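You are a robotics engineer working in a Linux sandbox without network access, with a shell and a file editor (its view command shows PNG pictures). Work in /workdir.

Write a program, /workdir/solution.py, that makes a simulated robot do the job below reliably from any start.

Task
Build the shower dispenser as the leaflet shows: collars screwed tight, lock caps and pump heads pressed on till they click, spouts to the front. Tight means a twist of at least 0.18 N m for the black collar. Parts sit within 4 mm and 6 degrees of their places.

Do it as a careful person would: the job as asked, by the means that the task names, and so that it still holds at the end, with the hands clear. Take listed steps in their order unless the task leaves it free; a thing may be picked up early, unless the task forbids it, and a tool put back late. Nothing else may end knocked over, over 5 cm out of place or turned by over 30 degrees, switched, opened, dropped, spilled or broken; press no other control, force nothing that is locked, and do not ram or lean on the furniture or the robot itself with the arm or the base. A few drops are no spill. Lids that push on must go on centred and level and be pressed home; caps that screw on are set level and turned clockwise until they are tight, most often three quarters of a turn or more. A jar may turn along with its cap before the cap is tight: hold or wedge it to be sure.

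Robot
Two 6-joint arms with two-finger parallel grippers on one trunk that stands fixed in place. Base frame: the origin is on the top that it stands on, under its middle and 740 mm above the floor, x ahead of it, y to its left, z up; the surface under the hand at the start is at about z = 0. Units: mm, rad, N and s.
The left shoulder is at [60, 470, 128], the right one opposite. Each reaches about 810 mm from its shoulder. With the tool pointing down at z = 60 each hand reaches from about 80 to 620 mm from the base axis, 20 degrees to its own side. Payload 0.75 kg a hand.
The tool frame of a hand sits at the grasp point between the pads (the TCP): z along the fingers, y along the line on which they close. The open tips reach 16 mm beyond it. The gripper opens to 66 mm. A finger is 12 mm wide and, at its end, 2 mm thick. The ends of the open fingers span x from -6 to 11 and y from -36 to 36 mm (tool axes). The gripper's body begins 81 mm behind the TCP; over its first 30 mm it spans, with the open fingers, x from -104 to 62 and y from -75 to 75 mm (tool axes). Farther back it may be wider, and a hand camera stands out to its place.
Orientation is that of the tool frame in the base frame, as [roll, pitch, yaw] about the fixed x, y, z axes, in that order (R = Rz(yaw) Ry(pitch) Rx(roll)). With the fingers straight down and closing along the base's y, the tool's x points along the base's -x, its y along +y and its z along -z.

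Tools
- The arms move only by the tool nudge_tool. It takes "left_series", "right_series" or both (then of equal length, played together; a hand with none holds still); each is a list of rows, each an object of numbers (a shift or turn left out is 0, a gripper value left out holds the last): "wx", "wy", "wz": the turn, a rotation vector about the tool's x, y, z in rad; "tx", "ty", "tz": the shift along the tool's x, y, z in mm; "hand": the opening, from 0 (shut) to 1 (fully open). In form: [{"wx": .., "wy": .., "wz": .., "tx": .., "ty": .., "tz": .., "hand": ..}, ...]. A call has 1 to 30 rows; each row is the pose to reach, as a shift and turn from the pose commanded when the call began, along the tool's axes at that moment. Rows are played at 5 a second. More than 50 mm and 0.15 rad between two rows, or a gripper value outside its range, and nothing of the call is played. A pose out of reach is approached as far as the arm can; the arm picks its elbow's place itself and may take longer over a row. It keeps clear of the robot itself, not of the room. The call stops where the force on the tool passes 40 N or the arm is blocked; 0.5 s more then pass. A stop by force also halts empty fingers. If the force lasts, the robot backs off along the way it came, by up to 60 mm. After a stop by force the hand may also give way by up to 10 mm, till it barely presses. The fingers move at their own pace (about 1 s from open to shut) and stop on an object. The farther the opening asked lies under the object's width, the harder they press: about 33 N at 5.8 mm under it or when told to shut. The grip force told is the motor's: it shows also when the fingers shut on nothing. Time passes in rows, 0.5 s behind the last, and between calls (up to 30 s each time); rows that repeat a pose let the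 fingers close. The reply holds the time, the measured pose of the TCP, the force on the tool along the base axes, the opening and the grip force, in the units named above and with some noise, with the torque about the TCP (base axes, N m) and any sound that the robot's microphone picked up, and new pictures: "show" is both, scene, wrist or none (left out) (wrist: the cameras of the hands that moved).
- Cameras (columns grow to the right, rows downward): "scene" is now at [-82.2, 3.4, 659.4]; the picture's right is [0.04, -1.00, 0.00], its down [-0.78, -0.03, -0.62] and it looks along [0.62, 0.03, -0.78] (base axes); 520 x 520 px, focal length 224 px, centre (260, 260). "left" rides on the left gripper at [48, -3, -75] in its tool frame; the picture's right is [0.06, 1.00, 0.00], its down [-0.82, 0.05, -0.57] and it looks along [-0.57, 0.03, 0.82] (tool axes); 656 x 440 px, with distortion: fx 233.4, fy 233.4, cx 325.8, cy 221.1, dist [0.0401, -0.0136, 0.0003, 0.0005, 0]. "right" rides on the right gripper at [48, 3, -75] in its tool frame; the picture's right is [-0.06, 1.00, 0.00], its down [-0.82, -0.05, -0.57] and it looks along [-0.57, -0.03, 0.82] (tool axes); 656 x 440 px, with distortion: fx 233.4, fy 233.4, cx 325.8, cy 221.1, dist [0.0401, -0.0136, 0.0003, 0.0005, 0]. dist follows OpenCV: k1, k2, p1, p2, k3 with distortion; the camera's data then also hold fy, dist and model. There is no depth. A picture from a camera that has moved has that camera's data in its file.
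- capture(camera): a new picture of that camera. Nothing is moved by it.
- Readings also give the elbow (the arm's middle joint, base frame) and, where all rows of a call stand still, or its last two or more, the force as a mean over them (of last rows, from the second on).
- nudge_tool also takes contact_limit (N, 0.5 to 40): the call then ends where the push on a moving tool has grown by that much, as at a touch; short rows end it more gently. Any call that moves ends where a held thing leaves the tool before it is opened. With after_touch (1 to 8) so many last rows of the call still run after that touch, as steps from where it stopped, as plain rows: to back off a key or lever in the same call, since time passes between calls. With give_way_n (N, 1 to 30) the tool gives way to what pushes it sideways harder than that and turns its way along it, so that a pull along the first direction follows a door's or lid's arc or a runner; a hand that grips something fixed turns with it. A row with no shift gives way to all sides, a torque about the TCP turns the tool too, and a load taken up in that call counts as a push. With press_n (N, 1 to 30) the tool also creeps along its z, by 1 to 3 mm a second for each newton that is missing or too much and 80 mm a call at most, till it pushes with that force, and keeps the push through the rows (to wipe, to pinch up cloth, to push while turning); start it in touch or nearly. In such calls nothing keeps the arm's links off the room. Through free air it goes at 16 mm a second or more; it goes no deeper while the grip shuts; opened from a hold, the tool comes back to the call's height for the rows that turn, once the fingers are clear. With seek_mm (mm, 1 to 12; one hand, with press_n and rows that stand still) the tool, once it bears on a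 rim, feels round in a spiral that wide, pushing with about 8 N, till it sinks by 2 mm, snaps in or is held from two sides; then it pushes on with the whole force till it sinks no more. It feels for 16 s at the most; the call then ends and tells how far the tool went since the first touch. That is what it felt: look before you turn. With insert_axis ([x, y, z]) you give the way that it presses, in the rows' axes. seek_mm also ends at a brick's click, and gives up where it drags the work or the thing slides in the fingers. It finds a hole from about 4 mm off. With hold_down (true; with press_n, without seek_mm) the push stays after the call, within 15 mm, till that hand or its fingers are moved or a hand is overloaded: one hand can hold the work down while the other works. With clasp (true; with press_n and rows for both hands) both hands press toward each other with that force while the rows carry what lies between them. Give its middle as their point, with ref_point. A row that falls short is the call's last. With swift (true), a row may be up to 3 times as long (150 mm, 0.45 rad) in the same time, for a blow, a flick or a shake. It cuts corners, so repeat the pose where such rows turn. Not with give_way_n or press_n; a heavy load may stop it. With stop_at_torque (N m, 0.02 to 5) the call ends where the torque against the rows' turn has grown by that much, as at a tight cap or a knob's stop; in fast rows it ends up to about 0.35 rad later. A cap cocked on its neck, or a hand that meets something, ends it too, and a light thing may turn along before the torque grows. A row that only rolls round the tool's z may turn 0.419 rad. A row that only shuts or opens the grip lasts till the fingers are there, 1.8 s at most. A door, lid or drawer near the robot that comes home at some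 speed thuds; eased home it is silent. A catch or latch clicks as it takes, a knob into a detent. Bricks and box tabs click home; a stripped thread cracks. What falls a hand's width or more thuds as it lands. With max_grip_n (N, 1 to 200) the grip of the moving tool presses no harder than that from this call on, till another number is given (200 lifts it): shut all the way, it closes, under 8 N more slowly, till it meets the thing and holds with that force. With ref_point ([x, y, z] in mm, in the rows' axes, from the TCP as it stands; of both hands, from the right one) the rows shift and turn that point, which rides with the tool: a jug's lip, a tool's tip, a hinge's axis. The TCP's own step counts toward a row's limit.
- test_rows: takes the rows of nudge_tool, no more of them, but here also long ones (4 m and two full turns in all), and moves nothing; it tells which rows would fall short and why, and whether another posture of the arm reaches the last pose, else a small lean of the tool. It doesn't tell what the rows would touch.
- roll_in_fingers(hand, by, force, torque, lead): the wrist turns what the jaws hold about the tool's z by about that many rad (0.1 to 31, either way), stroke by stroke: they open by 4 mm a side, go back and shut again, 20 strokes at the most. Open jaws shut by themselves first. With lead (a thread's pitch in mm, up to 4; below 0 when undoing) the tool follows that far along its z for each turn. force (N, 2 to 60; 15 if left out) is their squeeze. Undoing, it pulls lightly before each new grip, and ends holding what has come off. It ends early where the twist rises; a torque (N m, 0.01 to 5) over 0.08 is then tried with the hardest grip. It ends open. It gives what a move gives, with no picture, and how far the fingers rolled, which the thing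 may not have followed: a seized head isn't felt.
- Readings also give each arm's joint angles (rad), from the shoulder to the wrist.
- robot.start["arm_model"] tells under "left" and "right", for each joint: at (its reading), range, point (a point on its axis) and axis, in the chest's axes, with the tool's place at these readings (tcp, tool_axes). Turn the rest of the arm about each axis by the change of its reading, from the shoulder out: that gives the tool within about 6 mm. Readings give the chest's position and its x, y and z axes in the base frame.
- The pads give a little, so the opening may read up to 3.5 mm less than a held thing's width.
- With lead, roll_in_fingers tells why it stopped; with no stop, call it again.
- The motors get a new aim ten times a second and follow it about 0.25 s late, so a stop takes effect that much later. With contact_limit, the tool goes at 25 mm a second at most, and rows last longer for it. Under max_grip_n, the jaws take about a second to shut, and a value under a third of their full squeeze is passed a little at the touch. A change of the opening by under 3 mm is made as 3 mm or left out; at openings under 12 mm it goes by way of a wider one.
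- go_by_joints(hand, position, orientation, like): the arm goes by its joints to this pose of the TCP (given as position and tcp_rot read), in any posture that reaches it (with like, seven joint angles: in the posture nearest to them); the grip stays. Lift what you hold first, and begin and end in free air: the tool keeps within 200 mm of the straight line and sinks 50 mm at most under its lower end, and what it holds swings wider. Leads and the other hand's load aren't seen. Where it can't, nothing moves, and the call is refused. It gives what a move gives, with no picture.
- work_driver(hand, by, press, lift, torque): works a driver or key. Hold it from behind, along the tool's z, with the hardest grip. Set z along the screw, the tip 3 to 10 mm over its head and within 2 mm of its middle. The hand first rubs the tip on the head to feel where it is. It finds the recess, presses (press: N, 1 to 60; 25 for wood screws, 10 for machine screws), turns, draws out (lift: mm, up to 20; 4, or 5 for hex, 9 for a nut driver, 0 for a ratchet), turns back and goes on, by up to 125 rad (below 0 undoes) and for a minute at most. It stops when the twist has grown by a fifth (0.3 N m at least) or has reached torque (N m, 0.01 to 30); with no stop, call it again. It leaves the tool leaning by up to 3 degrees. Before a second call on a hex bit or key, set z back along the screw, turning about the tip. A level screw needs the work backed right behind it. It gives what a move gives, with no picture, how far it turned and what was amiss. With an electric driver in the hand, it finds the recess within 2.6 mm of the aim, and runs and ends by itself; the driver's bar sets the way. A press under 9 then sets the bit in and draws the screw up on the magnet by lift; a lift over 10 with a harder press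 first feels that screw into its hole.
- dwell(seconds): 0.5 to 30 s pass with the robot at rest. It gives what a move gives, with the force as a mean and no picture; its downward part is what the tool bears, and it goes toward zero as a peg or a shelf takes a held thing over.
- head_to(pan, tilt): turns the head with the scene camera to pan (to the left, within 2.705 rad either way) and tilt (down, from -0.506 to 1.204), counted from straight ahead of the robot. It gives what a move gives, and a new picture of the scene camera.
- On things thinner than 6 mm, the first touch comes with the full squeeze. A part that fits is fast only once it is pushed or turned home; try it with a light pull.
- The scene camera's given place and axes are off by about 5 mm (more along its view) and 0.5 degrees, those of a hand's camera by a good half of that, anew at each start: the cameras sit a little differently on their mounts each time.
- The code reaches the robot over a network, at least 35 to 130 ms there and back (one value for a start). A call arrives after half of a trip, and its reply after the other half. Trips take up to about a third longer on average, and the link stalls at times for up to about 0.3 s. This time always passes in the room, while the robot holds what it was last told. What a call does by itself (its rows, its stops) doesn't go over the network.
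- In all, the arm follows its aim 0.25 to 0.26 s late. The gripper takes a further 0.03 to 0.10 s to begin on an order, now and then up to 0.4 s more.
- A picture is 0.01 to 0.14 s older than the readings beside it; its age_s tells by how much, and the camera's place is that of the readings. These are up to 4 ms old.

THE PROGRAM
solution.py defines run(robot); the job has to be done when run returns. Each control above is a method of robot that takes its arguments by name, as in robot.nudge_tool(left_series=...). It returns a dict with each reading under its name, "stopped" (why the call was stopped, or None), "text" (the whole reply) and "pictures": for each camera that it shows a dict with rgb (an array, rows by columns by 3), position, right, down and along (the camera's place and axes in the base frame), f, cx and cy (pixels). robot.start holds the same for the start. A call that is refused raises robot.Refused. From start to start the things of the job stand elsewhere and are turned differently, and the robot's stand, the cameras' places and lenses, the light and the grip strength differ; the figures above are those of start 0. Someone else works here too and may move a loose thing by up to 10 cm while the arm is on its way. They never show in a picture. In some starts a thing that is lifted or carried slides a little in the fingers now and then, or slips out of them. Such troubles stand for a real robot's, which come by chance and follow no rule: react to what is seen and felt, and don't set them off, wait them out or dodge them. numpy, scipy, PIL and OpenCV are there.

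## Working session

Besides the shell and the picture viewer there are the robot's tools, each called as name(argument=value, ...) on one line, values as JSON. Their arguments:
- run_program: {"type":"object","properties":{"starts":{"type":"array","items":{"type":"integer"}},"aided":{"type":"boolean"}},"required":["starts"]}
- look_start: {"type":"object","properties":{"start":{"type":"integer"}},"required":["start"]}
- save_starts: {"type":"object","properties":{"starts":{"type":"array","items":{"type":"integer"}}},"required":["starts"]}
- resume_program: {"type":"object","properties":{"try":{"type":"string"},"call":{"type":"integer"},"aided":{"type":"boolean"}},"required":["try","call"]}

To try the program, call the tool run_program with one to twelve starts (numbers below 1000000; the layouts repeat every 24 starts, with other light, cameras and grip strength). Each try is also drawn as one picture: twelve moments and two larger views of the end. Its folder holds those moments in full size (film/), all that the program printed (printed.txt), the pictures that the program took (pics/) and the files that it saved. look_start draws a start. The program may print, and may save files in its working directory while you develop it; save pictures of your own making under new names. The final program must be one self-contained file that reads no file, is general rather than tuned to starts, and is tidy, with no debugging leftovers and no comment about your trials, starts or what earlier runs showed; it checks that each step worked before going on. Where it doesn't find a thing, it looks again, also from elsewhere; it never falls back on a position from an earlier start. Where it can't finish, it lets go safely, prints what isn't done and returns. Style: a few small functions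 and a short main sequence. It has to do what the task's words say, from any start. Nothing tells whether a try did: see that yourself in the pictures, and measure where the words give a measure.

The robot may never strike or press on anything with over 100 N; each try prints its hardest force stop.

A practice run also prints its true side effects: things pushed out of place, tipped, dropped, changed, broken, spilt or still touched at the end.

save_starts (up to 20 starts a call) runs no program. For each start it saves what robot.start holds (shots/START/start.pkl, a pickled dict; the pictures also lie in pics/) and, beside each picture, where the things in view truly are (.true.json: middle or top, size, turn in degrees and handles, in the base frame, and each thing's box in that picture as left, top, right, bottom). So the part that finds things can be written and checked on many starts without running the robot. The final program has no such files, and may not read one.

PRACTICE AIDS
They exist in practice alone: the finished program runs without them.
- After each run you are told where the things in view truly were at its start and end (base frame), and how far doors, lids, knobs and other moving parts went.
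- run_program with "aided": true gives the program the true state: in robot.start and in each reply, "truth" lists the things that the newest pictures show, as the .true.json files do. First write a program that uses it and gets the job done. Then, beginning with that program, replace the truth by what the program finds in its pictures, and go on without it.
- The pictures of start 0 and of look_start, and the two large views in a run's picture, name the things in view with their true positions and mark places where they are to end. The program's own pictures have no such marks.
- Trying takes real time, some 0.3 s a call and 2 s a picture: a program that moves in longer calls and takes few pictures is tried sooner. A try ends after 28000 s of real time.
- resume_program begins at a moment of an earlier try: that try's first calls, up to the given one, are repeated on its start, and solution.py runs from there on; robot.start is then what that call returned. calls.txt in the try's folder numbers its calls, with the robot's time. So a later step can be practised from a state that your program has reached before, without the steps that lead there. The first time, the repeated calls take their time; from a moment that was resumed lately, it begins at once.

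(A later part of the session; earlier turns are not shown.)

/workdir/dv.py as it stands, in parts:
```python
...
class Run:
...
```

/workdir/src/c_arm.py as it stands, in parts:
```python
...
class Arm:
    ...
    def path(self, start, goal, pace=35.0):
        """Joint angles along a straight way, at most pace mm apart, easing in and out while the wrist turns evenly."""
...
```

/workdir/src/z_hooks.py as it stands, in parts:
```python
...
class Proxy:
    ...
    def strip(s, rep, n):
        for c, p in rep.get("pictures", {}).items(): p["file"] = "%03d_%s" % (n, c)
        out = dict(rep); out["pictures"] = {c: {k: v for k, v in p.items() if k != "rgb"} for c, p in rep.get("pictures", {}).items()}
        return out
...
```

```bash
cd /workdir && cat sh.py dv.py | head -90; ./lg 019_start69 "INSPECT|SCREW" 0 9999 40 120 | tail -16
```

```text
# sh.py RUN scale cropw croph cols fit...   (a+b overlays two fits of one view)
from dv import *
a=sys.argv[1:]; sc=float(a[1]); crop=(int(a[2]),int(a[3])) if int(a[2]) else None; ims=[]; RS={}
for x in a[5:]:
    run=a[0]
    if ':' in x: st,x=x.split(':'); run=a[0].split('_')[0]+'_start'+st
    R=RS.get(run) or RS.setdefault(run,Run(run)); S=[]
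    for i in x.split('+'): v,s,f=R.fit(int(i)); S+=placed(s,f['move']); v0=v if len(S)==len(s) else v0
    ims.append(overlay(v0,S,scale=sc,crop=crop,text='%s %s m%.2f'%(x,f['file'],f['match']),flip='scene' not in f['file'],spacing=4))
sheet(ims,int(a[4]))
# dev helpers
import sys,glob,pickle,json,time,os
for f in sorted(glob.glob('/workdir/src/[a-y]_*.py')): exec(compile(open(f).read(),f,'exec'))
np.set_printoptions(precision=2,suppress=True,linewidth=200)
def pic(f):
    d=json.load(open(f+'.json')); d['rgb']=cv2.imread(f+'.png')[...,::-1]; return d
def overlay(view,solids,hiders=(),scale=1,gamma=.7,crop=None,text='',flip=True,spacing=3.):
    im=(255*(view.rgb.clip(0,255)/255)**gamma).astype(np.uint8)[...,::-1]
    uv=view.project(outline(view,solids,hiders,None,spacing)[0]) if len(solids) else np.zeros((0,2))
    o=np.zeros(2)
    if crop is not None:
        c=(uv.min(0)+uv.max(0))/2 if len(uv) else view.size/2; h=np.array(crop)
        o=np.clip(c-h/2,0,view.size-h).astype(int); im=im[o[1]:o[1]+h[1],o[0]:o[0]+h[0]]
    im=cv2.resize(im,None,fx=scale,fy=scale,interpolation=cv2.INTER_CUBIC)
    for u in (uv-o+.5)*scale-.5: cv2.circle(im,tuple(np.rint(u).astype(int).tolist()),int(scale>=2),(255,255,0),-1)
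    if flip: im=im[::-1,::-1].copy()
    cv2.putText(im,text,(4,14),0,.45,(0,0,255),1)
    return im
def sheet(ims,cols,name='a'):
    H=max(i.shape[0] for i in ims);W=max(i.shape[1] for i in ims)
    ims=[cv2.copyMakeBorder(i,0,H-i.shape[0]+2,0,W-i.shape[1]+2,cv2.BORDER_CONSTANT) for i in ims]
    while len(ims)%cols: ims.append(ims[0]*0)
    cv2.imwrite(f'/workdir/v/{name}.png',np.vstack([np.hstack(ims[i:i+cols]) for i in range(0,len(ims),cols)]))
def _mk(x):
    o=Solid(); o.points,o.planes,o.edges,o.normals=x[0].astype(float),x[1].astype(float),x[2],x[3].astype(float); o.bores=x[4] if len(x)>4 else []; return o
class Fake:
    def __init__(s,start): s.start=start
    def nudge_tool(s,**k): return s.rep
class Run:
    def __init__(s,name):
        s.dir=glob.glob(f'/workdir/runs/{name}')[0]; s.D=pickle.load(open(s.dir+'/dev.pkl','rb')); s.P={}; s.rep={}
        for c in('left','right','scene'):
            fs=sorted(glob.glob(f'{s.dir}/pics/*_{c}.png'),key=lambda f:int(os.path.basename(f).split('_')[0]))
            rs=[r for r in [s.D['start']]+[x[2] for x in s.D['calls']] if c in r['pictures']]
            if len(fs)!=len(rs): print('count differs',c,len(fs),len(rs))
            for f,r in zip(fs,rs): s.P[r['pictures'][c]['file']]=(f,r['pictures'][c]); s.rep[r['pictures'][c]['file']]=r
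    def picture(s,file): f,d=s.P[file]; return dict(d,rgb=cv2.imread(f)[...,::-1])
    def reply(s,file): return dict(s.rep[file],pictures={file.split('_')[1]:s.picture(file)})
    def fit(s,i):
        f=s.D['fits'][i]; mk=lambda L:[_mk(x) for x in L]
        return View(s.picture(f['file']),f['pose'],mk(f['hiders'])),mk(f['solids']),f
    def show(s,i,**k):
        v,S,f=s.fit(i); return overlay(v,placed(S,f['move']),text='%d %s m%.2f'%(i,f['file'],f['match']),flip='scene' not in f['file'],**k)
def bench_at(R,n):
    c,name,d=[s for s in R.D['snaps'] if s[0]<=n][-1]
    b=Bench(Fake(R.D['start'])); K={k.name:k for k in [BASE,*LAID_OUT]}; things=[Thing(K[m],p,s,sure=u) for m,p,s,u,_ in d['things']]; stacks={}
    for t,x in zip(things,d['things']):
        if x[4]: t.stack=stacks.setdefault(tuple(x[4]),[things[i] for i in x[4]])
    i,j=d['n']; b.built,b.fixed,b.loose=things[:i],things[i:i+j],things[i+j:]; b.stands={K[k]:[Solid(p) for p in v] for k,v in d['stands'].items()}
    for a,x in zip(b.arms,d['arms']): a.__dict__.update(x); a.load=None if x['load'] is None else things[x['load']]; a.read(R.D['calls'][c-1][2])
    return b
[435 795] INSPECT pump (0.6 1.2 112.2 | -0.1 0.1 30.1)
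[482 870] INSPECT pump (-0.7 -78.2 112.3 | -0.3 0.0 45.6)
[520 936] INSPECT collar (-0.7 79.7 106.7 | -0.5 -0.1 46.3)
[524 953] INSPECT collar (-0.6 79.6 105.9 | -0.3 0.1 46.3)
[606 1063] INSPECT collar (-0.6 80.1 101.0 | 0.0 0.0 0.4)
[606 1063] SCREW 
[653 1157] INSPECT collar (1.2 1.9 105.1 | -0.2 0.3 30.1)
[658 1174] INSPECT collar (1.1 0.7 105.2 | -0.1 0.3 30.1)
[739 1281] INSPECT collar (-0.7 -0.1 101.4 | -0.0 -0.1 0.4)
[739 1281] SCREW 
[796 1400] INSPECT collar (-0.3 -78.0 107.0 | -0.3 0.2 30.6)
[798 1404] INSPECT collar (-0.4 -77.9 106.2 | -0.4 0.3 30.6)
[880 1514] INSPECT collar (-0.1 -80.2 101.1 | 0.2 0.2 0.4)
[880 1514] SCREW 
[946 1636] INSPECT pump head (0.0 79.3 136.8 | -0.2 -0.2 0.6)
[1004 1744] INSPECT pump head (0.7 0.9 136.2 | -0.1 0.0 -0.9)
```

```bash
cd /workdir && ./lg 019_start69 "fit.*(seat|register)" 1200 1230 8 120;  ./lg 019_start58 "fit.*(seat|register|in_hand)" 1071 1090 12 120; python3 sh.py 019_start69 4 120 110 3 497+500 500 504 560 564 58:420
```

```text
[1206 2107]    fit 594 register<g 1206_left [ 2.45 -0.72 -0.72  0.77 -0.55 -0.41] m 0.68 n 1120 f 1.00
[1206 2107]    fit 595 seat<place 1206_left [ 0.54  0.05  0.    0.    0.   -0.  ] m 0.56 n 80 f 1.00
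[1210 2111]    fit 598 register<g 1210_left [ 2.05 -1.88 -1.13  0.26 -0.45 -0.33] m 0.62 n 1213 f 1.00
[1210 2111]    fit 599 seat<place 1210_left [ 0.17 -0.06 -0.01 -0.    0.    0.  ] m 0.50 n 72 f 1.00
[1213 2116]    fit 602 register<g 1213_left [ 1.1  -3.49 -1.32 -0.38 -0.19 -0.06] m 0.52 n 1234 f 1.00
[1213 2116]    fit 603 seat<place 1213_left [ 0.42  0.01 -0.    0.    0.    0.  ] m 0.65 n 57 f 1.00
[1218 2122]    fit 606 register<g 1218_left [ 1.78 -1.69 -1.18  0.42 -0.41 -0.29] m 0.62 n 1172 f 1.00
[1218 2122]    fit 607 seat<place 1218_left [-0.22 -0.27  0.02 -0.    0.   -0.  ] m 0.63 n 62 f 1.00
[1071 1874]    fit 495 in_hand<take 1071_right [ 1.   -0.   -0.   -0.01  0.06  1.74] m 0.49 n 142 f 1.00
[1071 1874]    fit 496 in_hand<take 1071_right [ 0.98  0.05 -0.05 -0.    0.39  1.95] m 0.51 n 140 f 1.00
[1074 1883]    fit 497 in_hand<place 1074_right [-0.07 -0.03 -0.02  0.01  0.16 -0.11] m 0.53 n 141 f 1.00
[1074 1883]    fit 498 in_hand<place 1074_right [-0.09 -0.01 -0.07  0.    0.77 -0.12] m 0.58 n 139 f 1.00
[1074 1883]    fit 499 register<g 1074_right [-0.87 -2.93 -0.75 -0.43  0.09 -0.05] m 0.60 n 1155 f 1.00
[1074 1883]    fit 500 seat<place 1074_right [ 0.05  0.23  0.02 -0.    0.   -0.  ] m 0.61 n 56 f 1.00
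[1079 1888]    fit 501 in_hand<place 1079_right [ 0.02 -0.01 -0.02  0.01  0.11 -0.07] m 0.56 n 142 f 1.00
[1079 1888]    fit 502 in_hand<place 1079_right [ 0.04  0.01 -0.09  0.    0.36 -0.02] m 0.57 n 138 f 1.00
[1079 1888]    fit 503 register<g 1079_right [-0.98 -2.67 -1.07 -0.47  0.06 -0.05] m 0.62 n 1129 f 1.00
[1079 1888]    fit 504 seat<place 1079_right [-0.17  0.07  0.02 -0.    0.   -0.  ] m 0.65 n 49 f 1.00
[1086 1898]    fit 505 in_hand<place 1086_right [ 0.02 -0.01 -0.02  0.    0.07  0.25] m 0.59 n 141 f 1.00
[1086 1898]    fit 506 in_hand<place 1086_right [ 0.05  0.   -0.11  0.    0.24  0.37] m 0.58 n 140 f 1.00
```

```bash
cd /workdir && python3 sh.py 019_start69 4 130 120 3 500 504 603 58:500 58:504 58:501
```

```text
(no output)
```

View /workdir/v/a.png

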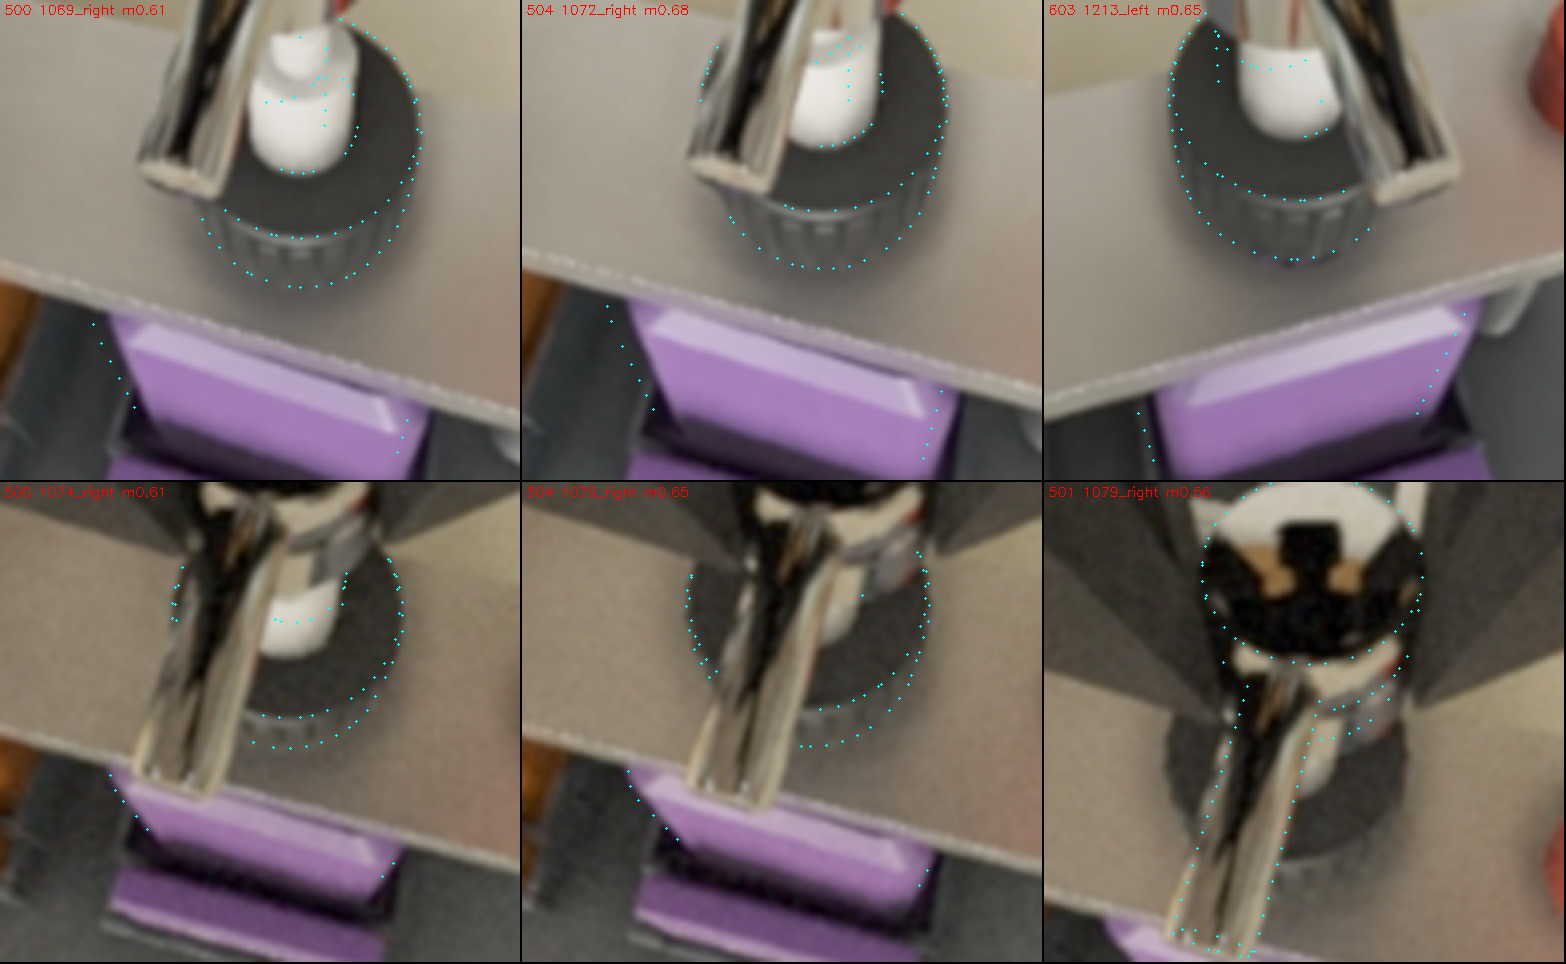

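```bash
cd /workdir && cat > t81.py <<'EOF'
from dv import *
for run in sorted(glob.glob('runs/%s*'%sys.argv[1])):
    R=Run(os.path.basename(run))
    for c,name,d in R.D['snaps']:
        T=d['things']; 
        if name=='install' and sum(t[0]=='collar' for t in T[:d['n'][0]])==3:
            B=inv(T[0][1]); out=[]
            for t in T[:d['n'][0]]:
                if t[0]=='collar':
                    P=[(B@T[i][1])[:3,3] for i in t[4]]
                    out.append('y%4.0f bottle-collar %s pump-collar %s z %.1f %.1f'%(P[2][1],(P[0]-P[2])[:2].round(1),(P[1]-P[2])[:2].round(1),P[1][2],P[2][2]))
            print(run[-2:],' | '.join(out)); break
EOF
python3 t81.py 019; python3 t81.py 017
```

```text
48 y  80 bottle-collar [ 0.9 -0.1] pump-collar [0.2 0.1] z 112.2 100.8 | y   1 bottle-collar [1.  0.5] pump-collar [0.4 0.1] z 111.7 99.5 | y -80 bottle-collar [1.3 1.9] pump-collar [1.2 1.8] z 111.5 100.4
51 y  80 bottle-collar [0.1 0.8] pump-collar [-0.7  0.4] z 112.9 101.0 | y   1 bottle-collar [ 0.7 -0. ] pump-collar [0.4 0.5] z 112.8 101.4 | y -79 bottle-collar [ 0.3 -0.3] pump-collar [-1.  -0.3] z 112.5 101.3
52 y  79 bottle-collar [1.9 2.3] pump-collar [1.5 1.3] z 113.1 101.4 | y  -0 bottle-collar [1.4 3.9] pump-collar [0.4 2.6] z 112.2 100.5 | y -81 bottle-collar [0.7 1.3] pump-collar [-0.2 -0. ] z 112.2 101.3
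58 y  81 bottle-collar [0.1 0.6] pump-collar [-1.   0.4] z 112.1 99.8 | y   0 bottle-collar [ 0.5 -0.2] pump-collar [-0.8 -1.4] z 112.2 100.6 | y -79 bottle-collar [-0.3  0.5] pump-collar [-1.6 -1.1] z 111.9 100.8
62 y  79 bottle-collar [0.1 0.3] pump-collar [-1.4 -0.2] z 111.8 99.7 | y  -1 bottle-collar [0.7 1. ] pump-collar [-0.7 -0.2] z 111.8 99.8 | y -80 bottle-collar [-0.4  0.7] pump-collar [-0.8  0. ] z 112.0 99.6
63 y  81 bottle-collar [0.8 0.6] pump-collar [-0.3  0.4] z 112.7 100.9 | y   2 bottle-collar [ 0.7 -1.1] pump-collar [-0.1 -0.6] z 112.9 101.3 | y -80 bottle-collar [1.9 0.1] pump-collar [0.6 0.1] z 112.0 102.1
64 y  80 bottle-collar [-0.3  0. ] pump-collar [-1.5 -0.9] z 111.5 99.8 | y   0 bottle-collar [0.6 0.8] pump-collar [-1.2 -0.5] z 112.1 101.3 | y -79 bottle-collar [0.8 0.3] pump-collar [-0.9  0.1] z 111.5 101.6
69 y  80 bottle-collar [0.5 1. ] pump-collar [0.4 0.6] z 112.7 101.0 | y  -0 bottle-collar [0.2 0.8] pump-collar [1.4 1.6] z 112.2 101.4 | y -80 bottle-collar [0.1 3.1] pump-collar [-0.6  3.3] z 112.5 101.1
25 y  80 bottle-collar [-1.5 -0.8] pump-collar [-1.1 -0.7] z 112.9 100.5 | y  -0 bottle-collar [-0.6 -0.1] pump-collar [-1.  -0.7] z 112.1 100.5 | y -78 bottle-collar [-0.3  0.7] pump-collar [-0.1  0.6] z 112.5 100.3
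27 y  80 bottle-collar [-1.4  0.3] pump-collar [-1.5  0. ] z 112.5 99.9 | y   1 bottle-collar [0.2 0. ] pump-collar [-0.6  0.5] z 113.2 99.9 | y -79 bottle-collar [1.  0.7] pump-collar [0.3 0.5] z 112.4 101.3
28 y  80 bottle-collar [0.3 0.7] pump-collar [-0.4  0.3] z 111.8 100.6 | y   0 bottle-collar [0.  0.3] pump-collar [-0.1 -0.2] z 111.9 100.1 | y -80 bottle-collar [0.1 0.9] pump-collar [0.1 0.8] z 112.0 100.3
32 y  81 bottle-collar [-0.8 -0.5] pump-collar [-1.7 -0. ] z 112.3 101.5 | y   1 bottle-collar [0.5 0. ] pump-collar [-0.1  0.2] z 111.8 100.4 | y -80 bottle-collar [1.  1.9] pump-collar [-0.2  2.3] z 112.3 101.8
34 y  81 bottle-collar [0.1 0. ] pump-collar [-0.5  0.8] z 112.3 100.5 | y   0 bottle-collar [-0.4  0. ] pump-collar [-1.6 -1. ] z 112.2 101.5 | y -78 bottle-collar [0.3 0.7] pump-collar [-0.3 -0. ] z 112.2 100.9
38 y  79 bottle-collar [0.8 0.3] pump-collar [-0.2 -0.2] z 111.9 100.5 | y  -0 bottle-collar [0.9 1.7] pump-collar [-0.4  0.2] z 111.9 99.7 | y -82 bottle-collar [1.5 1.1] pump-collar [ 0.9 -0.5] z 111.8 101.0
43 y  81 bottle-collar [-0.7 -1.9] pump-collar [ 0.9 -2.3] z 113.2 101.4 | y   1 bottle-collar [-1.2 -0.4] pump-collar [-0.2  0.2] z 112.9 101.1 | y -79 bottle-collar [-0.1  1. ] pump-collar [0.4 0.7] z 112.6 101.0
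46 y  80 bottle-collar [0.3 0.1] pump-collar [0.9 0.6] z 113.2 100.4 | y  -1 bottle-collar [1.4 1. ] pump-collar [0.5 0.7] z 112.1 100.2 | y -80 bottle-collar [-0.8  0.3] pump-collar [-0.8  0.3] z 112.5 99.8
```

```bash
cd /workdir && cat > t82.py <<'EOF'
from dv import *
R=Run(sys.argv[1]); a,b=int(sys.argv[2]),int(sys.argv[3]); side=sys.argv[4]
L={}
for l in open(R.dir+'/dev.txt'):
    if l.startswith('[') and ('in_hand' in l or ' fit ' not in l): L.setdefault(int(l[1:].split()[0]),[]).append(l.split('] ',1)[1].strip()[:75])
last=None
for n in range(a,b+1):
    r=R.D['calls'][n-1][2]
    if side+'_position' not in r: continue
    tcp=np.array(r[side+'_position']); H=[t for t in r.get('truth',[]) if 'head' in t['name']]
    H=min(H,key=lambda t:norm(np.array(t['centre'])-tcp)) if H else None
    s=(H['centre'],H['yaw'],H.get('tilt')) if H else None
    if s!=last or n in L: print(n,s,'tool yaw %.1f'%np.degrees(r[side+'_tcp_rot'][2]),'w',r[side+'_width'],L.get(n,[''])[0])
    last=s
print(H)
EOF
python3 t82.py 019_start63 930 968 right
```

```text
930 ([351.0, -289.0, 11.0], -116.0, 0) tool yaw 172.5 w 32.7 
936 ([351.0, -289.0, 11.0], -115.0, 0) tool yaw 172.4 w 19.4 
937 ([351.0, -289.0, 28.0], -116.0, 0) tool yaw 171.9 w 19.4 
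938 ([352.0, -289.0, 29.0], -116.0, 0) tool yaw 171.9 w 19.4 fit 423 in_hand<take 938_right [ 1.38 -0.02  0.02 -0.01 -0.09 -0.07] m 0.56
939 ([322.0, 46.0, 182.0], -90.0, 1) tool yaw -163.4 w 19.4 
940 ([322.0, 49.0, 170.0], -90.0, 1) tool yaw -162.7 w 19.4 
941 ([322.0, 49.0, 170.0], -90.0, 1) tool yaw -162.7 w 19.4 fit 425 in_hand<place 941_right [-2.24  0.01 -0.02 -0.    0.03  0.27] m 0.5
942 ([323.0, 45.0, 162.0], -90.0, 1) tool yaw -163.1 w 19.4 
943 ([323.0, 45.0, 161.0], -90.0, 1) tool yaw -162.8 w 19.4 
944 ([323.0, 45.0, 161.0], -90.0, 1) tool yaw -162.8 w 19.4 fit 429 in_hand<place 944_right [-0.05  0.05  0.    0.   -0.03  0.2 ] m 0.5
945 ([324.0, 46.0, 155.0], -90.0, 0) tool yaw -162.6 w 19.4 LOWER 7.8 rim 8.8 floor -2.0 r 0 off (0.9 1.2 7.8 | 0.1 0.0 0.3) F [-1.5, -
946 ([324.0, 46.0, 161.0], -90.0, 0) tool yaw -162.7 w 19.4 
947 ([324.0, 46.0, 161.0], -90.0, 0) tool yaw -162.7 w 19.4 fit 433 in_hand<place 947_right [ 0.02  0.02 -0.    0.   -0.03  0.07] m 0.5
948 ([324.0, 48.0, 159.0], -90.0, 0) tool yaw -163.2 w 19.4 
950 ([323.0, 49.0, 159.0], -90.0, 0) tool yaw -163.3 w 19.4 
951 ([323.0, 49.0, 158.0], -90.0, 0) tool yaw -162.7 w 19.4 
952 ([323.0, 49.0, 158.0], -90.0, 0) tool yaw -162.8 w 19.4 fit 437 in_hand<place 952_right [ 0.03 -0.02 -0.    0.01  0.01 -0.09] m 0.5
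953 ([323.0, 48.0, 157.0], -90.0, 0) tool yaw -162.7 w 19.4 
954 ([323.0, 49.0, 161.0], -90.0, 0) tool yaw -162.7 w 19.4 
955 ([323.0, 48.0, 162.0], -90.0, 0) tool yaw -163.0 w 19.4 
956 ([323.0, 49.0, 162.0], -90.0, 0) tool yaw -163.0 w 19.4 LINE_UP pump head z 13.3 bias [ 0.96  0.27 -1.03] miss (-0.1 -0.6 2.2 | 0.0
957 ([323.0, 49.0, 154.0], -90.0, 0) tool yaw -162.6 w 19.4 
958 ([322.0, 49.0, 153.0], -90.0, 1) tool yaw -163.2 w 19.4 LOWER 6.5 rim 8.8 floor -2.0 r 0 off (-1.1 -0.1 6.5 | 0.7 0.4 0.1) F [7.4, 
959 ([320.0, 49.0, 153.0], -90.0, 1) tool yaw -163.5 w 19.4 
960 ([319.0, 49.0, 150.0], -90.0, 5) tool yaw -163.8 w 19.4 
961 ([318.0, 49.0, 149.0], -91.0, 9) tool yaw -164.3 w 19.4 
962 ([318.0, 49.0, 147.0], -92.0, 11) tool yaw -164.8 w 19.4 
963 ([319.0, 50.0, 146.0], -96.0, 6) tool yaw -165.0 w 18.6 HEARD snap
964 ([319.0, 50.0, 147.0], -96.0, 5) tool yaw -165.0 w 18.2 
965 ([322.0, 50.0, 146.0], -96.0, 4) tool yaw -165.0 w 32.3 
968 ([322.0, 50.0, 146.0], -96.0, 4) tool yaw -165.2 w 66.1 INSPECT pump head (-1.1 -0.4 136.9 | -0.3 -0.7 -4.1)
{'name': 'pump head', 'centre': [322.0, 50.0, 146.0], 'size': [21.0, 43.0, 21.0], 'yaw': -96.0, 'tilt': 4, 'foot_top_z': [135.0, 158.0]}
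```

```bash
cd /workdir && cat > t83.py <<'EOF'
from dv import *
import re
for run in sorted(sum([glob.glob('runs/%s*'%a) for a in sys.argv[2:]],[])):
    R=Run(os.path.basename(run)); head=False
    def true(n):
        r=R.D['calls'][n-1][2]; tcp=np.array(r[side+'_position']); H=[t for t in r.get('truth',[]) if sys.argv[1] in t['name']]
        return min(H,key=lambda t:norm(np.array(t['centre'])-tcp)) if H else dict(tilt=-1,yaw=0)
    for l in open(run+'/dev.txt'):
        if not l.startswith('['): continue
        n=int(l[1:].split()[0])
        if ' TAKE ' in l and 'TROUBLE' not in l:
            head=sys.argv[1] in l; side='left' if 'left' in l else 'right'; tk=side[0]+re.search(r'tilt (\d+)',l).group(1)
        if head and ' LOWER ' in l: n0=n; h0=l.split('LOWER ')[1].split()[0]; o0=re.search(r'off \((\S+ \S+)',l).group(1)
        if head and ' PRESS ' in l:
            print(run[-2:],n,tk,l.split('PRESS ')[1][0],'h',h0,'(%s)->(%s)'%(o0,re.search(r'off \((.*?)\)',l).group(1)),'n',n-n0,'tilt',[true(k)['tilt'] for k in range(n0,n+1)],'yaw',true(n0)['yaw'],true(n)['yaw'])
EOF
python3 t83.py head 019 017
```

```text
25 1001 l0 T h 3.4 (0.0 0.0)->(-2.0 0.8 0.2 | -0.0 0.5 0.0) n 2 tilt [6, 5, 5] yaw -89.0 -89.0
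25 1060 l12 T h 3.5 (1.8 0.7)->(-0.5 0.8 -1.8 | -0.1 1.0 0.4) n 3 tilt [2, 1, 1, 1] yaw -89.0 -89.0
25 1102 r0 T h 2.7 (0.7 -1.1)->(1.3 -2.6 -3.8 | -1.1 -0.7 -0.1) n 4 tilt [1, 1, 1, 1, 2] yaw -89.0 -88.0
27 913 l0 T h 2.5 (1.1 -0.2)->(-1.8 0.1 -2.1 | -0.1 0.5 0.2) n 3 tilt [0, 0, 0, 1] yaw -88.0 -88.0
27 953 r24 F h 5.3 (-1.7 -0.4)->(-14.5 1.3 -21.5 | -1.0 5.3 0.3) n 2 tilt [2, 1, 45] yaw -93.0 -88.0
27 1008 r24 F h 3.0 (-23.2 14.0)->(-30.0 11.8 -1.1 | 4.2 8.6 0.7) n 6 tilt [52, 51, 50, 60, 60, 58, 57] yaw -96.0 -95.0
27 1074 r24 F h -1.5 (2.7 -2.9)->(-3.1 -1.8 -4.2 | 0.8 2.4 -0.3) n 1 tilt [22, 18] yaw -107.0 -107.0
27 1089 r24 F h -2.4 (3.3 -1.9)->(2.1 -2.3 -4.1 | 1.3 1.7 -0.9) n 1 tilt [18, 18] yaw -113.0 -114.0
27 1109 r24 F h -5.0 (-0.1 0.7)->(-0.1 0.7 -5.0 | 0.8 0.9 -0.1) n 0 tilt [27] yaw -111.0 -111.0
27 1294 r0 T h 6.2 (-0.5 0.8)->(-2.8 0.0 0.9 | 0.6 1.8 -0.4) n 3 tilt [6, 5, 4, 4] yaw -91.0 -91.0
28 1033 r0 T h 4.0 (1.2 0.7)->(-2.0 0.3 -1.5 | 0.7 1.1 -0.5) n 3 tilt [0, 0, 1, 2] yaw -91.0 -92.0
28 1106 r12 T h 2.5 (-0.2 0.5)->(-0.2 0.5 2.5 | 0.5 -0.5 0.1) n 0 tilt [1] yaw -91.0 -91.0
32 971 l12 T h 1.8 (1.9 -1.0)->(-2.3 0.2 -1.3 | -0.3 0.8 0.3) n 3 tilt [2, 1, 1, 8] yaw -90.0 -89.0
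32 1015 r24 T h 4.6 (-0.5 -0.3)->(-2.3 -0.8 -1.7 | 0.6 2.9 -0.6) n 3 tilt [2, 3, 2, 3] yaw -90.0 -91.0
32 1055 r12 T h 5.7 (-0.2 -1.5)->(-1.7 -0.8 1.0 | 0.2 1.3 -0.3) n 2 tilt [1, 1, 2] yaw -90.0 -89.0
34 1321 r0 T h 6.2 (0.1 0.8)->(-1.3 0.8 2.4 | 0.3 0.8 -0.2) n 3 tilt [6, 6, 6, 5] yaw -91.0 -91.0
34 1419 r0 F h 5.2 (-0.0 2.5)->(-4.9 1.9 4.1 | 1.2 1.7 -0.5) n 6 tilt [4, 3, 3, 3, 3, 3, 10] yaw -94.0 -97.0
34 1448 r0 T h 1.0 (1.2 0.3)->(1.2 0.3 1.0 | 0.4 -0.7 0.0) n 0 tilt [6] yaw -91.0 -91.0
38 1000 r0 T h 4.7 (0.2 0.3)->(0.3 -1.7 -0.8 | -0.6 -0.3 0.1) n 3 tilt [1, 1, 0, 1] yaw -90.0 -90.0
38 1028 r0 T h 1.2 (-0.4 -0.2)->(-0.4 -0.2 1.2 | 0.3 -0.2 0.0) n 0 tilt [0] yaw -90.0 -90.0
43 1023 l0 T h 3.4 (0.1 0.7)->(-0.6 0.8 -1.0 | 0.1 0.8 0.5) n 4 tilt [6, 6, 5, 5, 5] yaw -89.0 -89.0
43 1087 l0 T h 6.8 (0.0 -1.2)->(-1.5 -0.1 0.9 | -0.4 0.6 0.4) n 4 tilt [5, 5, 5, 5, 4] yaw -90.0 -89.0
43 1126 r0 T h 5.9 (0.2 -0.1)->(0.8 -1.3 -0.1 | -0.6 -0.6 0.1) n 3 tilt [4, 4, 4, 4] yaw -91.0 -91.0
46 959 l12 T h 0.1 (-0.8 -0.5)->(-0.8 -0.5 0.1 | -0.5 -0.1 -0.1) n 0 tilt [3] yaw -89.0 -89.0
46 1002 l12 T h 4.7 (-0.3 -0.5)->(-3.1 -0.0 -1.1 | -0.1 1.2 0.2) n 3 tilt [1, 0, 1, 1] yaw -88.0 -88.0
46 1041 r0 T h 2.0 (-0.5 -1.3)->(1.3 -2.9 -4.1 | -0.6 -0.3 -0.2) n 3 tilt [1, 1, 1, 1] yaw -92.0 -92.0
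48 896 l12 T h 6.0 (0.1 0.4)->(0.3 0.6 0.4 | 0.8 -0.6 -0.5) n 3 tilt [0, 0, 1, 1] yaw -90.0 -90.0
48 961 r12 T h 5.8 (-0.8 -0.7)->(-2.8 -0.4 -0.2 | 0.0 1.2 0.0) n 2 tilt [5, 4, 3] yaw -91.0 -91.0
51 897 l0 T h 4.8 (-0.4 -0.1)->(-2.6 -0.2 0.3 | -0.4 1.1 0.3) n 3 tilt [6, 5, 5, 5] yaw -89.0 -89.0
51 963 l35 F h 5.8 (0.1 -0.6)->(-8.6 1.4 -4.7 | -2.8 5.6 2.8) n 4 tilt [2, 5, 13, 15, 15] yaw -87.0 -84.0
51 1132 r24 T h 6.9 (-1.5 -0.2)->(-3.9 -1.7 1.3 | 1.0 3.6 -0.5) n 3 tilt [1, 1, 3, 2] yaw -90.0 -91.0
51 1176 r0 T h 5.6 (0.5 -0.4)->(-2.1 0.7 0.3 | 0.4 1.5 -0.3) n 3 tilt [6, 6, 5, 5] yaw -91.0 -91.0
52 1075 r0 T h 6.1 (-1.0 0.3)->(-1.0 0.0 0.1 | -0.1 0.4 -0.0) n 4 tilt [3, 4, 4, 4, 4] yaw -91.0 -91.0
52 1363 r12 T h 4.3 (1.2 -0.4)->(2.9 -1.2 -5.1 | -1.0 -0.9 0.3) n 6 tilt [12, 13, 13, 13, 13, 13, 9] yaw -91.0 -97.0
52 1474 r0 T h 0.3 (0.4 0.0)->(0.4 0.0 0.3 | 0.0 -0.4 0.3) n 0 tilt [1] yaw -90.0 -90.0
58 982 r35 T h 3.0 (1.1 0.9)->(-1.3 -0.2 -0.3 | 1.2 2.0 -1.3) n 2 tilt [3, 2, 2] yaw -89.0 -90.0
58 1051 r0 T h 4.6 (1.0 1.3)->(-1.3 0.5 0.9 | 0.3 0.5 0.0) n 3 tilt [3, 2, 2, 2] yaw -90.0 -90.0
58 1175 r0 T h -0.0 (0.4 0.8)->(0.4 0.8 -0.0 | 0.4 -0.2 0.1) n 0 tilt [1] yaw -91.0 -91.0
62 1012 r0 T h 5.3 (0.4 -0.5)->(1.7 -2.9 -0.1 | -1.2 -1.0 0.4) n 3 tilt [5, 5, 4, 4] yaw -89.0 -88.0
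62 1056 r0 T h 0.7 (-0.1 -0.1)->(-0.1 -0.1 0.7 | 0.4 -0.4 0.0) n 0 tilt [5] yaw -91.0 -91.0
63 917 l12 T h 3.2 (0.4 -0.3)->(-3.0 -0.5 0.3 | -0.2 1.1 0.2) n 1 tilt [4, 3] yaw -89.0 -89.0
63 963 r24 T h 6.5 (-1.1 -0.1)->(-6.9 -1.3 -6.7 | 0.9 5.0 -1.1) n 5 tilt [1, 1, 5, 9, 11, 6] yaw -90.0 -96.0
63 1066 r0 T h 6.1 (-0.5 -0.3)->(-2.3 -0.7 -0.0 | 0.0 0.8 -0.0) n 3 tilt [6, 5, 5, 5] yaw -91.0 -91.0
64 1082 r24 T h 4.6 (-0.2 -0.4)->(-1.0 -0.5 -0.0 | 0.7 1.9 -0.7) n 2 tilt [1, 2, 2] yaw -90.0 -90.0
64 1309 r0 T h 5.7 (0.1 -0.2)->(-2.6 1.1 0.0 | 0.5 0.9 -0.1) n 3 tilt [6, 6, 5, 5] yaw -89.0 -89.0
64 1397 r12 T h 0.5 (0.7 -0.2)->(0.7 -0.2 0.5 | 0.7 -0.3 -0.3) n 0 tilt [6] yaw -91.0 -91.0
69 941 l12 T h 3.9 (0.1 -0.9)->(-3.6 -0.9 0.4 | -0.6 1.5 0.6) n 3 tilt [3, 3, 3, 2] yaw -89.0 -89.0
69 999 r24 T h 5.6 (-1.3 -0.5)->(-2.7 -1.2 -0.4 | 0.8 2.9 -0.6) n 3 tilt [1, 0, 2, 1] yaw -91.0 -92.0
```

```bash
cd /workdir && cat > t84.py <<'EOF'
from dv import *
import re
for run in sorted(sum([glob.glob('runs/%s*'%a) for a in sys.argv[2:]],[])):
    R=Run(os.path.basename(run)); head=False
    def true(n):
        r=R.D['calls'][n-1][2]
        if side+'_position' not in r: return -1
        tcp=np.array(r[side+'_position']); H=[t for t in r.get('truth',[]) if sys.argv[1] in t['name']]
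        return min(H,key=lambda t:norm(np.array(t['centre'])-tcp))['tilt'] if H else -1
    for l in open(run+'/dev.txt'):
        if not l.startswith('['): continue
        n=int(l[1:].split()[0])
        if ' TAKE ' in l and 'TROUBLE' not in l:
            head=sys.argv[1] in l and 'relay' not in l; side='left' if 'left' in l else 'right'; tk=side[0]+re.search(r'tilt (\d+)',l).group(1); k=0
            if head: print('\n',run[-2:],n,tk,'take',true(n-2),true(n),end=' ')
        if head and ' LINE_UP ' in l: a=true(n)
        if head and ' LOWER ' in l and k<5: k+=1; print('%d>%d'%(a,true(n)),end=' ')
        if head and ' INSPECT ' in l: print('END',true(n),end='')
EOF
python3 t84.py head 019 017 | cut -c1-100
```

```text
 25 983 l0 take 0 0 5>6 END 3
 25 1018 r0 take 0 0 1>1 
 25 1048 l12 take 0 0 1>2 END 1
 25 1088 r0 take 0 0 0>1 END 1
 27 893 l0 take 0 1 0>0 END 2
 27 935 r24 take 0 0 2>2 54>54 53>52 66>66 68>68 
 27 1261 r0 take 0 0 5>3 6>5 5>6 END 2
 28 963 r0 take 0 0 6>0 5>2 5>5 5>1 0>0 END 1
 28 1060 r12 take 0 1 0>1 0>1 0>1 END 1
 32 954 l12 take 0 0 0>2 END 5
 32 991 r24 take 0 0 0>2 END 2
 32 1033 r12 take 0 0 0>1 END 1
 34 1136 r0 take 0 0 2>2 5>6 6>8 7>7 7>7 
 34 1278 r0 take 0 1 3>3 3>3 6>6 END 3
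 34 1341 r0 take 0 0 6>6 6>6 6>6 5>6 4>4 END 5
 38 955 r0 take 0 0 1>1 1>1 1>2 1>1 END 1
 38 1014 r0 take 0 0 1>0 END 0
 43 980 r0 take 0 0 1>1 
 43 1007 l0 take 0 0 6>6 END 3
 43 1044 r12 take 0 0 7>7 
 43 1072 l0 take 0 0 5>5 END 2
 43 1109 r0 take 0 0 5>4 END 3
 46 886 r12 take 0 0 1>1 
 46 918 l12 take 0 0 3>2 2>2 2>3 END 3
 46 979 l12 take 0 0 0>1 END 1
 46 1019 r0 take 0 0 1>1 END 1
 48 866 l12 take 0 0 0>0 1>1 1>0 END 1
 48 913 r12 take 0 0 3>3 4>4 4>5 END 2
 51 876 l0 take 0 0 5>5 5>6 END 2
 51 916 l35 take 0 1 0>0 0>0 1>1 0>2 16>16 
 51 1085 r24 take 0 0 2>2 1>1 1>1 1>1 END 2
 51 1152 r0 take 0 0 5>5 6>6 END 2
 52 1008 r0 take 0 0 1>1 0>0 0>1 1>5 4>4 END 2
 52 1116 r12 take 0 1 0>1 0>1 1>1 3>2 1>1 
 52 1265 r12 take 0 0 1>0 1>1 1>2 2>11 11>11 END 6
 52 1452 r0 take 0 0 0>0 1>1 END 1
 58 930 r35 take 0 0 3>3 3>3 3>3 3>3 END 2
 58 999 r0 take 0 0 1>1 2>1 2>1 2>3 END 1
 58 1071 r0 take 0 0 1>0 1>1 1>1 1>1 1>1 END 1
 62 983 r0 take 0 0 4>5 5>5 END 4
 62 1032 r0 take 0 0 4>4 4>5 END 5
 63 894 l12 take 0 1 4>4 4>4 END 2
 63 938 r24 take 0 0 1>0 0>1 END 4
 63 1042 r0 take 0 0 1>1 5>6 END 3
 64 1034 r24 take 0 0 0>0 1>1 1>1 1>1 END 2
 64 1103 r0 take 0 0 4>4 4>3 4>3 6>5 6>5 
 64 1245 r0 take 0 0 0>1 5>5 5>5 5>5 6>6 END 2
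 64 1357 r12 take 0 0 5>5 5>5 5>5 5>6 END 6
 69 899 l12 take 0 0 1>0 3>3 3>3 END 1
 69 961 r24 take 0 0 1>1 1>1 1>1 END 2
 69 1067 r12 take 0 0 0>1 1>2 1>0 2>2 1>1 
 69 1204 l12 take 0 0 1>1 1>0 1>1 0>0 1>0 
 69 1360 r12 take 0 0 1>1 1>1 1>1 0>1 1>1 
 69 1503 r12 take 0 0 1>1 2>2 3>3 3>3 2>3 
 69 1657 r12 take 0 0 1>2 1>1 2>1 1>1 1>0 
```

```bash
cd /workdir && for x in "51 876 890" "62 983 992" "62 1032 1040" "64 1357 1366"; do set -- $x; echo $x; ./lg 019_start$1 "fit.*in_hand" $2 $3 6 110; done; cat src/b_vision.py | sed -n 60,177p
```

```text
51 876 890
[876 1542]    fit 403 in_hand<take 876_left [-0.   -0.11 -0.01  0.   -0.04  0.53] m 0.37 n 134 f 1.00
[876 1542]    fit 404 in_hand<take 876_left [-1.37 -0.04 -0.02  0.    4.66  0.56] m 0.50 n 135 f 1.00
[879 1550]    fit 405 in_hand<place 879_left [ 0.31  0.08  0.01 -0.01  0.14 -1.89] m 0.70 n 134 f 1.00
[879 1550]    fit 406 in_hand<place 879_left [ 0.28  0.07  0.03 -0.01  0.33 -2.01] m 0.68 n 135 f 1.00
[884 1556]    fit 409 in_hand<place 884_left [-0.02 -0.    0.    0.    0.2   0.11] m 0.65 n 135 f 1.00
[884 1556]    fit 410 in_hand<place 884_left [-0.08 -0.02  0.05  0.    0.4   0.04] m 0.64 n 136 f 1.00
62 983 992
[983 1683]    fit 408 in_hand<take 983_right [-0.95  0.02 -0.   -0.01  0.05 -3.46] m 0.54 n 121 f 1.00
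[983 1683]    fit 409 in_hand<take 983_right [-0.81  0.    0.04  0.    3.76 -3.8 ] m 0.64 n 116 f 1.00
[986 1697]    fit 410 in_hand<place 986_right [-0.31  0.04 -0.   -0.    0.35 -0.64] m 0.64 n 117 f 1.00
[986 1697]    fit 411 in_hand<place 986_right [-0.24  0.09 -0.03 -0.01  1.72 -0.94] m 0.64 n 121 f 1.00
[991 1703]    fit 414 in_hand<place 991_right [ 0.02  0.05 -0.   -0.01  0.43 -0.11] m 0.69 n 120 f 1.00
[991 1703]    fit 415 in_hand<place 991_right [ 0.06  0.06 -0.03 -0.01  1.47 -0.31] m 0.69 n 121 f 1.00
62 1032 1040
[1032 1765]    fit 432 in_hand<take 1032_right [ 0.37  0.2  -0.01 -0.01  0.16  2.03] m 0.43 n 134 f 1.00
[1032 1765]    fit 433 in_hand<take 1032_right [-0.49  0.04  0.04 -0.01  3.91  1.98] m 0.48 n 131 f 1.00
[1035 1774]    fit 434 in_hand<place 1035_right [-0.71 -0.01  0.01 -0.    0.07 -1.43] m 0.54 n 131 f 1.00
[1035 1774]    fit 435 in_hand<place 1035_right [-1.04 -0.15  0.11 -0.    1.3  -1.78] m 0.59 n 134 f 1.00
[1040 1780]    fit 438 in_hand<place 1040_right [-0.06 -0.05  0.01 -0.    0.09 -0.3 ] m 0.58 n 131 f 1.00
[1040 1780]    fit 439 in_hand<place 1040_right [-0.29 -0.2   0.09 -0.    4.4  -0.07] m 0.66 n 133 f 1.00
64 1357 1366
[1357 2406]    fit 717 in_hand<take 1357_right [ 0.37  0.19 -0.02  0.    0.26  0.51] m 0.50 n 140 f 1.00
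[1357 2406]    fit 718 in_hand<take 1357_right [ 0.1   0.15 -0.05 -0.    1.66  0.49] m 0.54 n 143 f 1.00
[1359 2413]    fit 719 in_hand<place 1359_right [-0.07  0.04  0.01 -0.    0.21 -0.13] m 0.56 n 142 f 1.00
[1359 2413]    fit 720 in_hand<place 1359_right [-1.02 -0.08 -0.06  0.01  4.87  0.15] m 0.70 n 143 f 1.00
[1361 2415]    fit 723 in_hand<place 1361_right [-0.02 -0.08  0.02 -0.01 -0.   -0.06] m 0.62 n 146 f 1.00
[1361 2415]    fit 724 in_hand<place 1361_right [-0.07 -0.09  0.1  -0.01 -0.14 -0.12] m 0.65 n 144 f 1.00
    weights = np.float32([kind.shade, 1, 1])
    contrast, tone = contrast * weights, np.float32(kind.tone) * weights
    amount = np.maximum(contrast @ tone / (tone @ tone), 1e-3)
    aside = norm(contrast - amount[..., None] * tone, axis=-1) / (0.04 + 0.3 * norm(contrast, axis=-1))
    return np.exp(-aside ** 2 - 1.5 * np.log(amount) ** 2)


def outline(view, solids, hiders, near=None, spacing=3.0):
    """Points along the edges of the solids that the view shows, and the edges' directions."""
    eye, found = view.pose[:3, 3], []
    for k, solid in enumerate(solids):
        a, b = solid.points[solid.edges.T]
        facing = ((eye - a)[:, None] * solid.normals).sum(2) > 0
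        sharp = (solid.normals[:, 0] * solid.normals[:, 1]).sum(1) < 0.5
        shown = (facing[:, 0] != facing[:, 1]) | (facing.all(1) & sharp)
        lengths = np.minimum(norm(view.project(a) - view.project(b), axis=1), 900) * shown
        ends = np.cumsum(lengths)
        marks = np.arange(spacing / 2, ends[-1], spacing)
        i = np.searchsorted(ends, marks)
        share = (ends[i] - marks) / lengths[i]
        found.append(np.c_[a[i] + share[:, None] * (b - a)[i], (b - a)[i], np.full(len(i), k)])
    found = np.vstack(found)
    found = found[view.inside(view.project(found[:, :3])) & (apply(inv(view.pose), found[:, :3])[:, 2] > 15)]
    if near:
        found = found[near.distance(found[:, :3]) < 25]
    for k, solid in enumerate([*solids, *hiders, *view.hiders]):
        found = found[(found[:, 6] == k) | ~solid.hides(eye, found[:, :3])]
    return found[:, :3], found[:, 3:6] / norm(found[:, 3:6], axis=1, keepdims=True)


def linearise(view, points, directions, pivot):
    """Pixels and edge normals of the points, and how the pixels move as the pivot shifts and turns."""
    pixels = view.project(points)
    along = view.project(points + 0.01 * directions) - pixels
    normals = along[:, ::-1] * (1, -1) / (norm(along, axis=1, keepdims=True) + 1e-12)
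    rates = [(view.project(apply(pivot @ frame(d[:3], d[3:]) @ inv(pivot), points)) - pixels) * 1e4 for d in 1e-4 * np.eye(6)]
    return pixels, normals, np.stack(rates, -1)


def nearest_edges(view, pixels, normals, reach):
    """How far along each normal the clearest nearby edge lies, and its weight from 0 to 1."""
    steps = np.arange(-reach - 1.5, reach + 1.6, 0.5)
    profile = 0
    for aside in (-1, 0, 1):
        line = pixels[:, None] + steps[:, None] * normals[:, None] + aside * (normals[:, ::-1] * (1, -1))[:, None]
        profile += cv2.remap(view.rgb, line.astype(np.float32), None, cv2.INTER_LINEAR, borderMode=cv2.BORDER_REPLICATE) / 3
    slope, steps = norm(profile[:, 3:] - profile[:, :-3], axis=2), steps[1:-2] + 0.25
    before, here, after = slope[:, :-2], slope[:, 1:-1], slope[:, 2:]
    clear = (here / (here + 6 * view.grain)) * (here >= before) * (here > after) * (here > 1.5 * view.grain)
    pick = np.arange(len(pixels)), np.argmax(clear * np.exp(-0.5 * (steps[1:-1] / reach) ** 2), 1)
    bend = np.minimum(before[pick] - 2 * here[pick] + after[pick], -1e-6)
    return steps[1:-1][pick[1]] + 0.25 * np.clip((before[pick] - after[pick]) / bend, -1, 1), clear[pick]


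def inward(view, solids, pixels, normals):
    """Short steps into the solids' silhouette from these points of their outline; zero at the points within it."""
    mask = np.zeros(view.size[::-1], np.int32)
    for solid in solids:
        cv2.fillConvexPoly(mask, cv2.convexHull(np.rint(view.project(solid.points)).astype(np.int32)), 1)
    steps = 2.5 * normals
    return steps * (view.pick(mask, pixels + steps) - view.pick(mask, pixels - steps))[:, None]


def coarse_search(view, pixels, normals, rates, spread, paint, inwards):
    """The step within about twice the spread that lays the most of the outline on edges, and around the paint."""
    few = slice(None, None, 1 + len(pixels) // 200)
    pixels, rates, inwards = pixels[few], rates[few], inwards[few]
    facing = np.round(np.arctan2(normals[few, 1], normals[few, 0]) * 8 / np.pi).astype(int) % 8
    dice = np.random.default_rng(0)
    fine = np.minimum(spread / 2, 2 / (np.sqrt((rates ** 2).sum(1).mean(0)) + 1e-9))
    steps = dice.uniform(-2, 2, (int(np.clip(np.prod(2 * spread / fine) / 10, 400, 20000)), 6)) * spread
    for scale in (1.0, 0.5, 0.25, 0):
        at = np.rint(pixels + (steps @ rates.reshape(-1, 6).T).reshape(len(steps), -1, 2)).astype(int).clip(0, view.size - 1)
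        scores = view.ridges[facing, at[..., 1], at[..., 0]].mean(1) - 0.003 * ((steps / spread) ** 2).sum(1)
        if paint is not None:
            scores += 0.5 * (view.pick(paint, at + inwards) - view.pick(paint, at - inwards)).mean(1)
        best = steps[np.argsort(-scores)[:20]]
        steps = np.vstack([best, np.repeat(best, 30, 0) + dice.normal(size=(600, 6)) * fine * scale])
    return best[0]


class Fit:
    """Lays solids over a view. They may shift and turn about the pivot's axes by about the given spread.

    move carries them to where they are seen; match is the share of their outline that lies on edges there.
    With paint, fill and spill tell how much of it lies just inside and just outside. With near, only the
    outline close to that solid counts.
    """

    def __init__(self, view, solids, pivot, spread, hiders=(), paint=None, near=None):
        spread = np.array(spread, float)
        self.step, self.move, self.match, self.count = np.zeros(6), np.eye(4), 0.0, 0
        self.covariance, self.fill, self.spill = np.diag(spread ** 2), 1.0, 0.0
        for reach in (0, 3, 2, 1.5, 1.5):
            moved = placed(solids, self.move)
            points, directions = outline(view, moved, hiders, near)
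            if len(points) < 12:
                self.match = 0.0
                return
            pixels, normals, rates = linearise(view, points, directions, pivot @ frame(self.step[:3]))
            inwards = 0 * normals if paint is None else inward(view, moved, pixels, normals)
            if reach:
                self.refine(*nearest_edges(view, pixels, normals, reach), (normals[..., None] * rates).sum(1), spread, reach / 3)
            else:
                self.step = coarse_search(view, pixels, normals, rates, spread, paint, inwards)
            self.move = pivot @ frame(self.step[:3], self.step[3:]) @ inv(pivot)
        if inwards.any():
            self.fill, self.spill = (view.pick(paint, pixels + side * inwards)[inwards.any(1)].mean() for side in (1, -1))

    def refine(self, offsets, clear, rates, spread, scale):
        change = np.zeros(6)
        for _ in range(5):
            misses = offsets - rates @ change
            weighted = rates.T * clear / (1 + (misses / scale) ** 2) / (2 * scale) ** 2
            self.covariance = inv(weighted @ rates + np.diag(spread ** -2))
            change = self.covariance @ (weighted @ offsets - self.step / spread ** 2)
        self.step = self.step + change
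        self.match, self.count = float(np.mean((np.abs(misses) < 0.8) & (clear > 0.25))), len(offsets)
```

```bash
cd /workdir && python3 sh.py 019_start51 3 130 170 4 403 404 62:438 62:439 64:719 64:720 63:423 63:425
```

```text
(no output)
```

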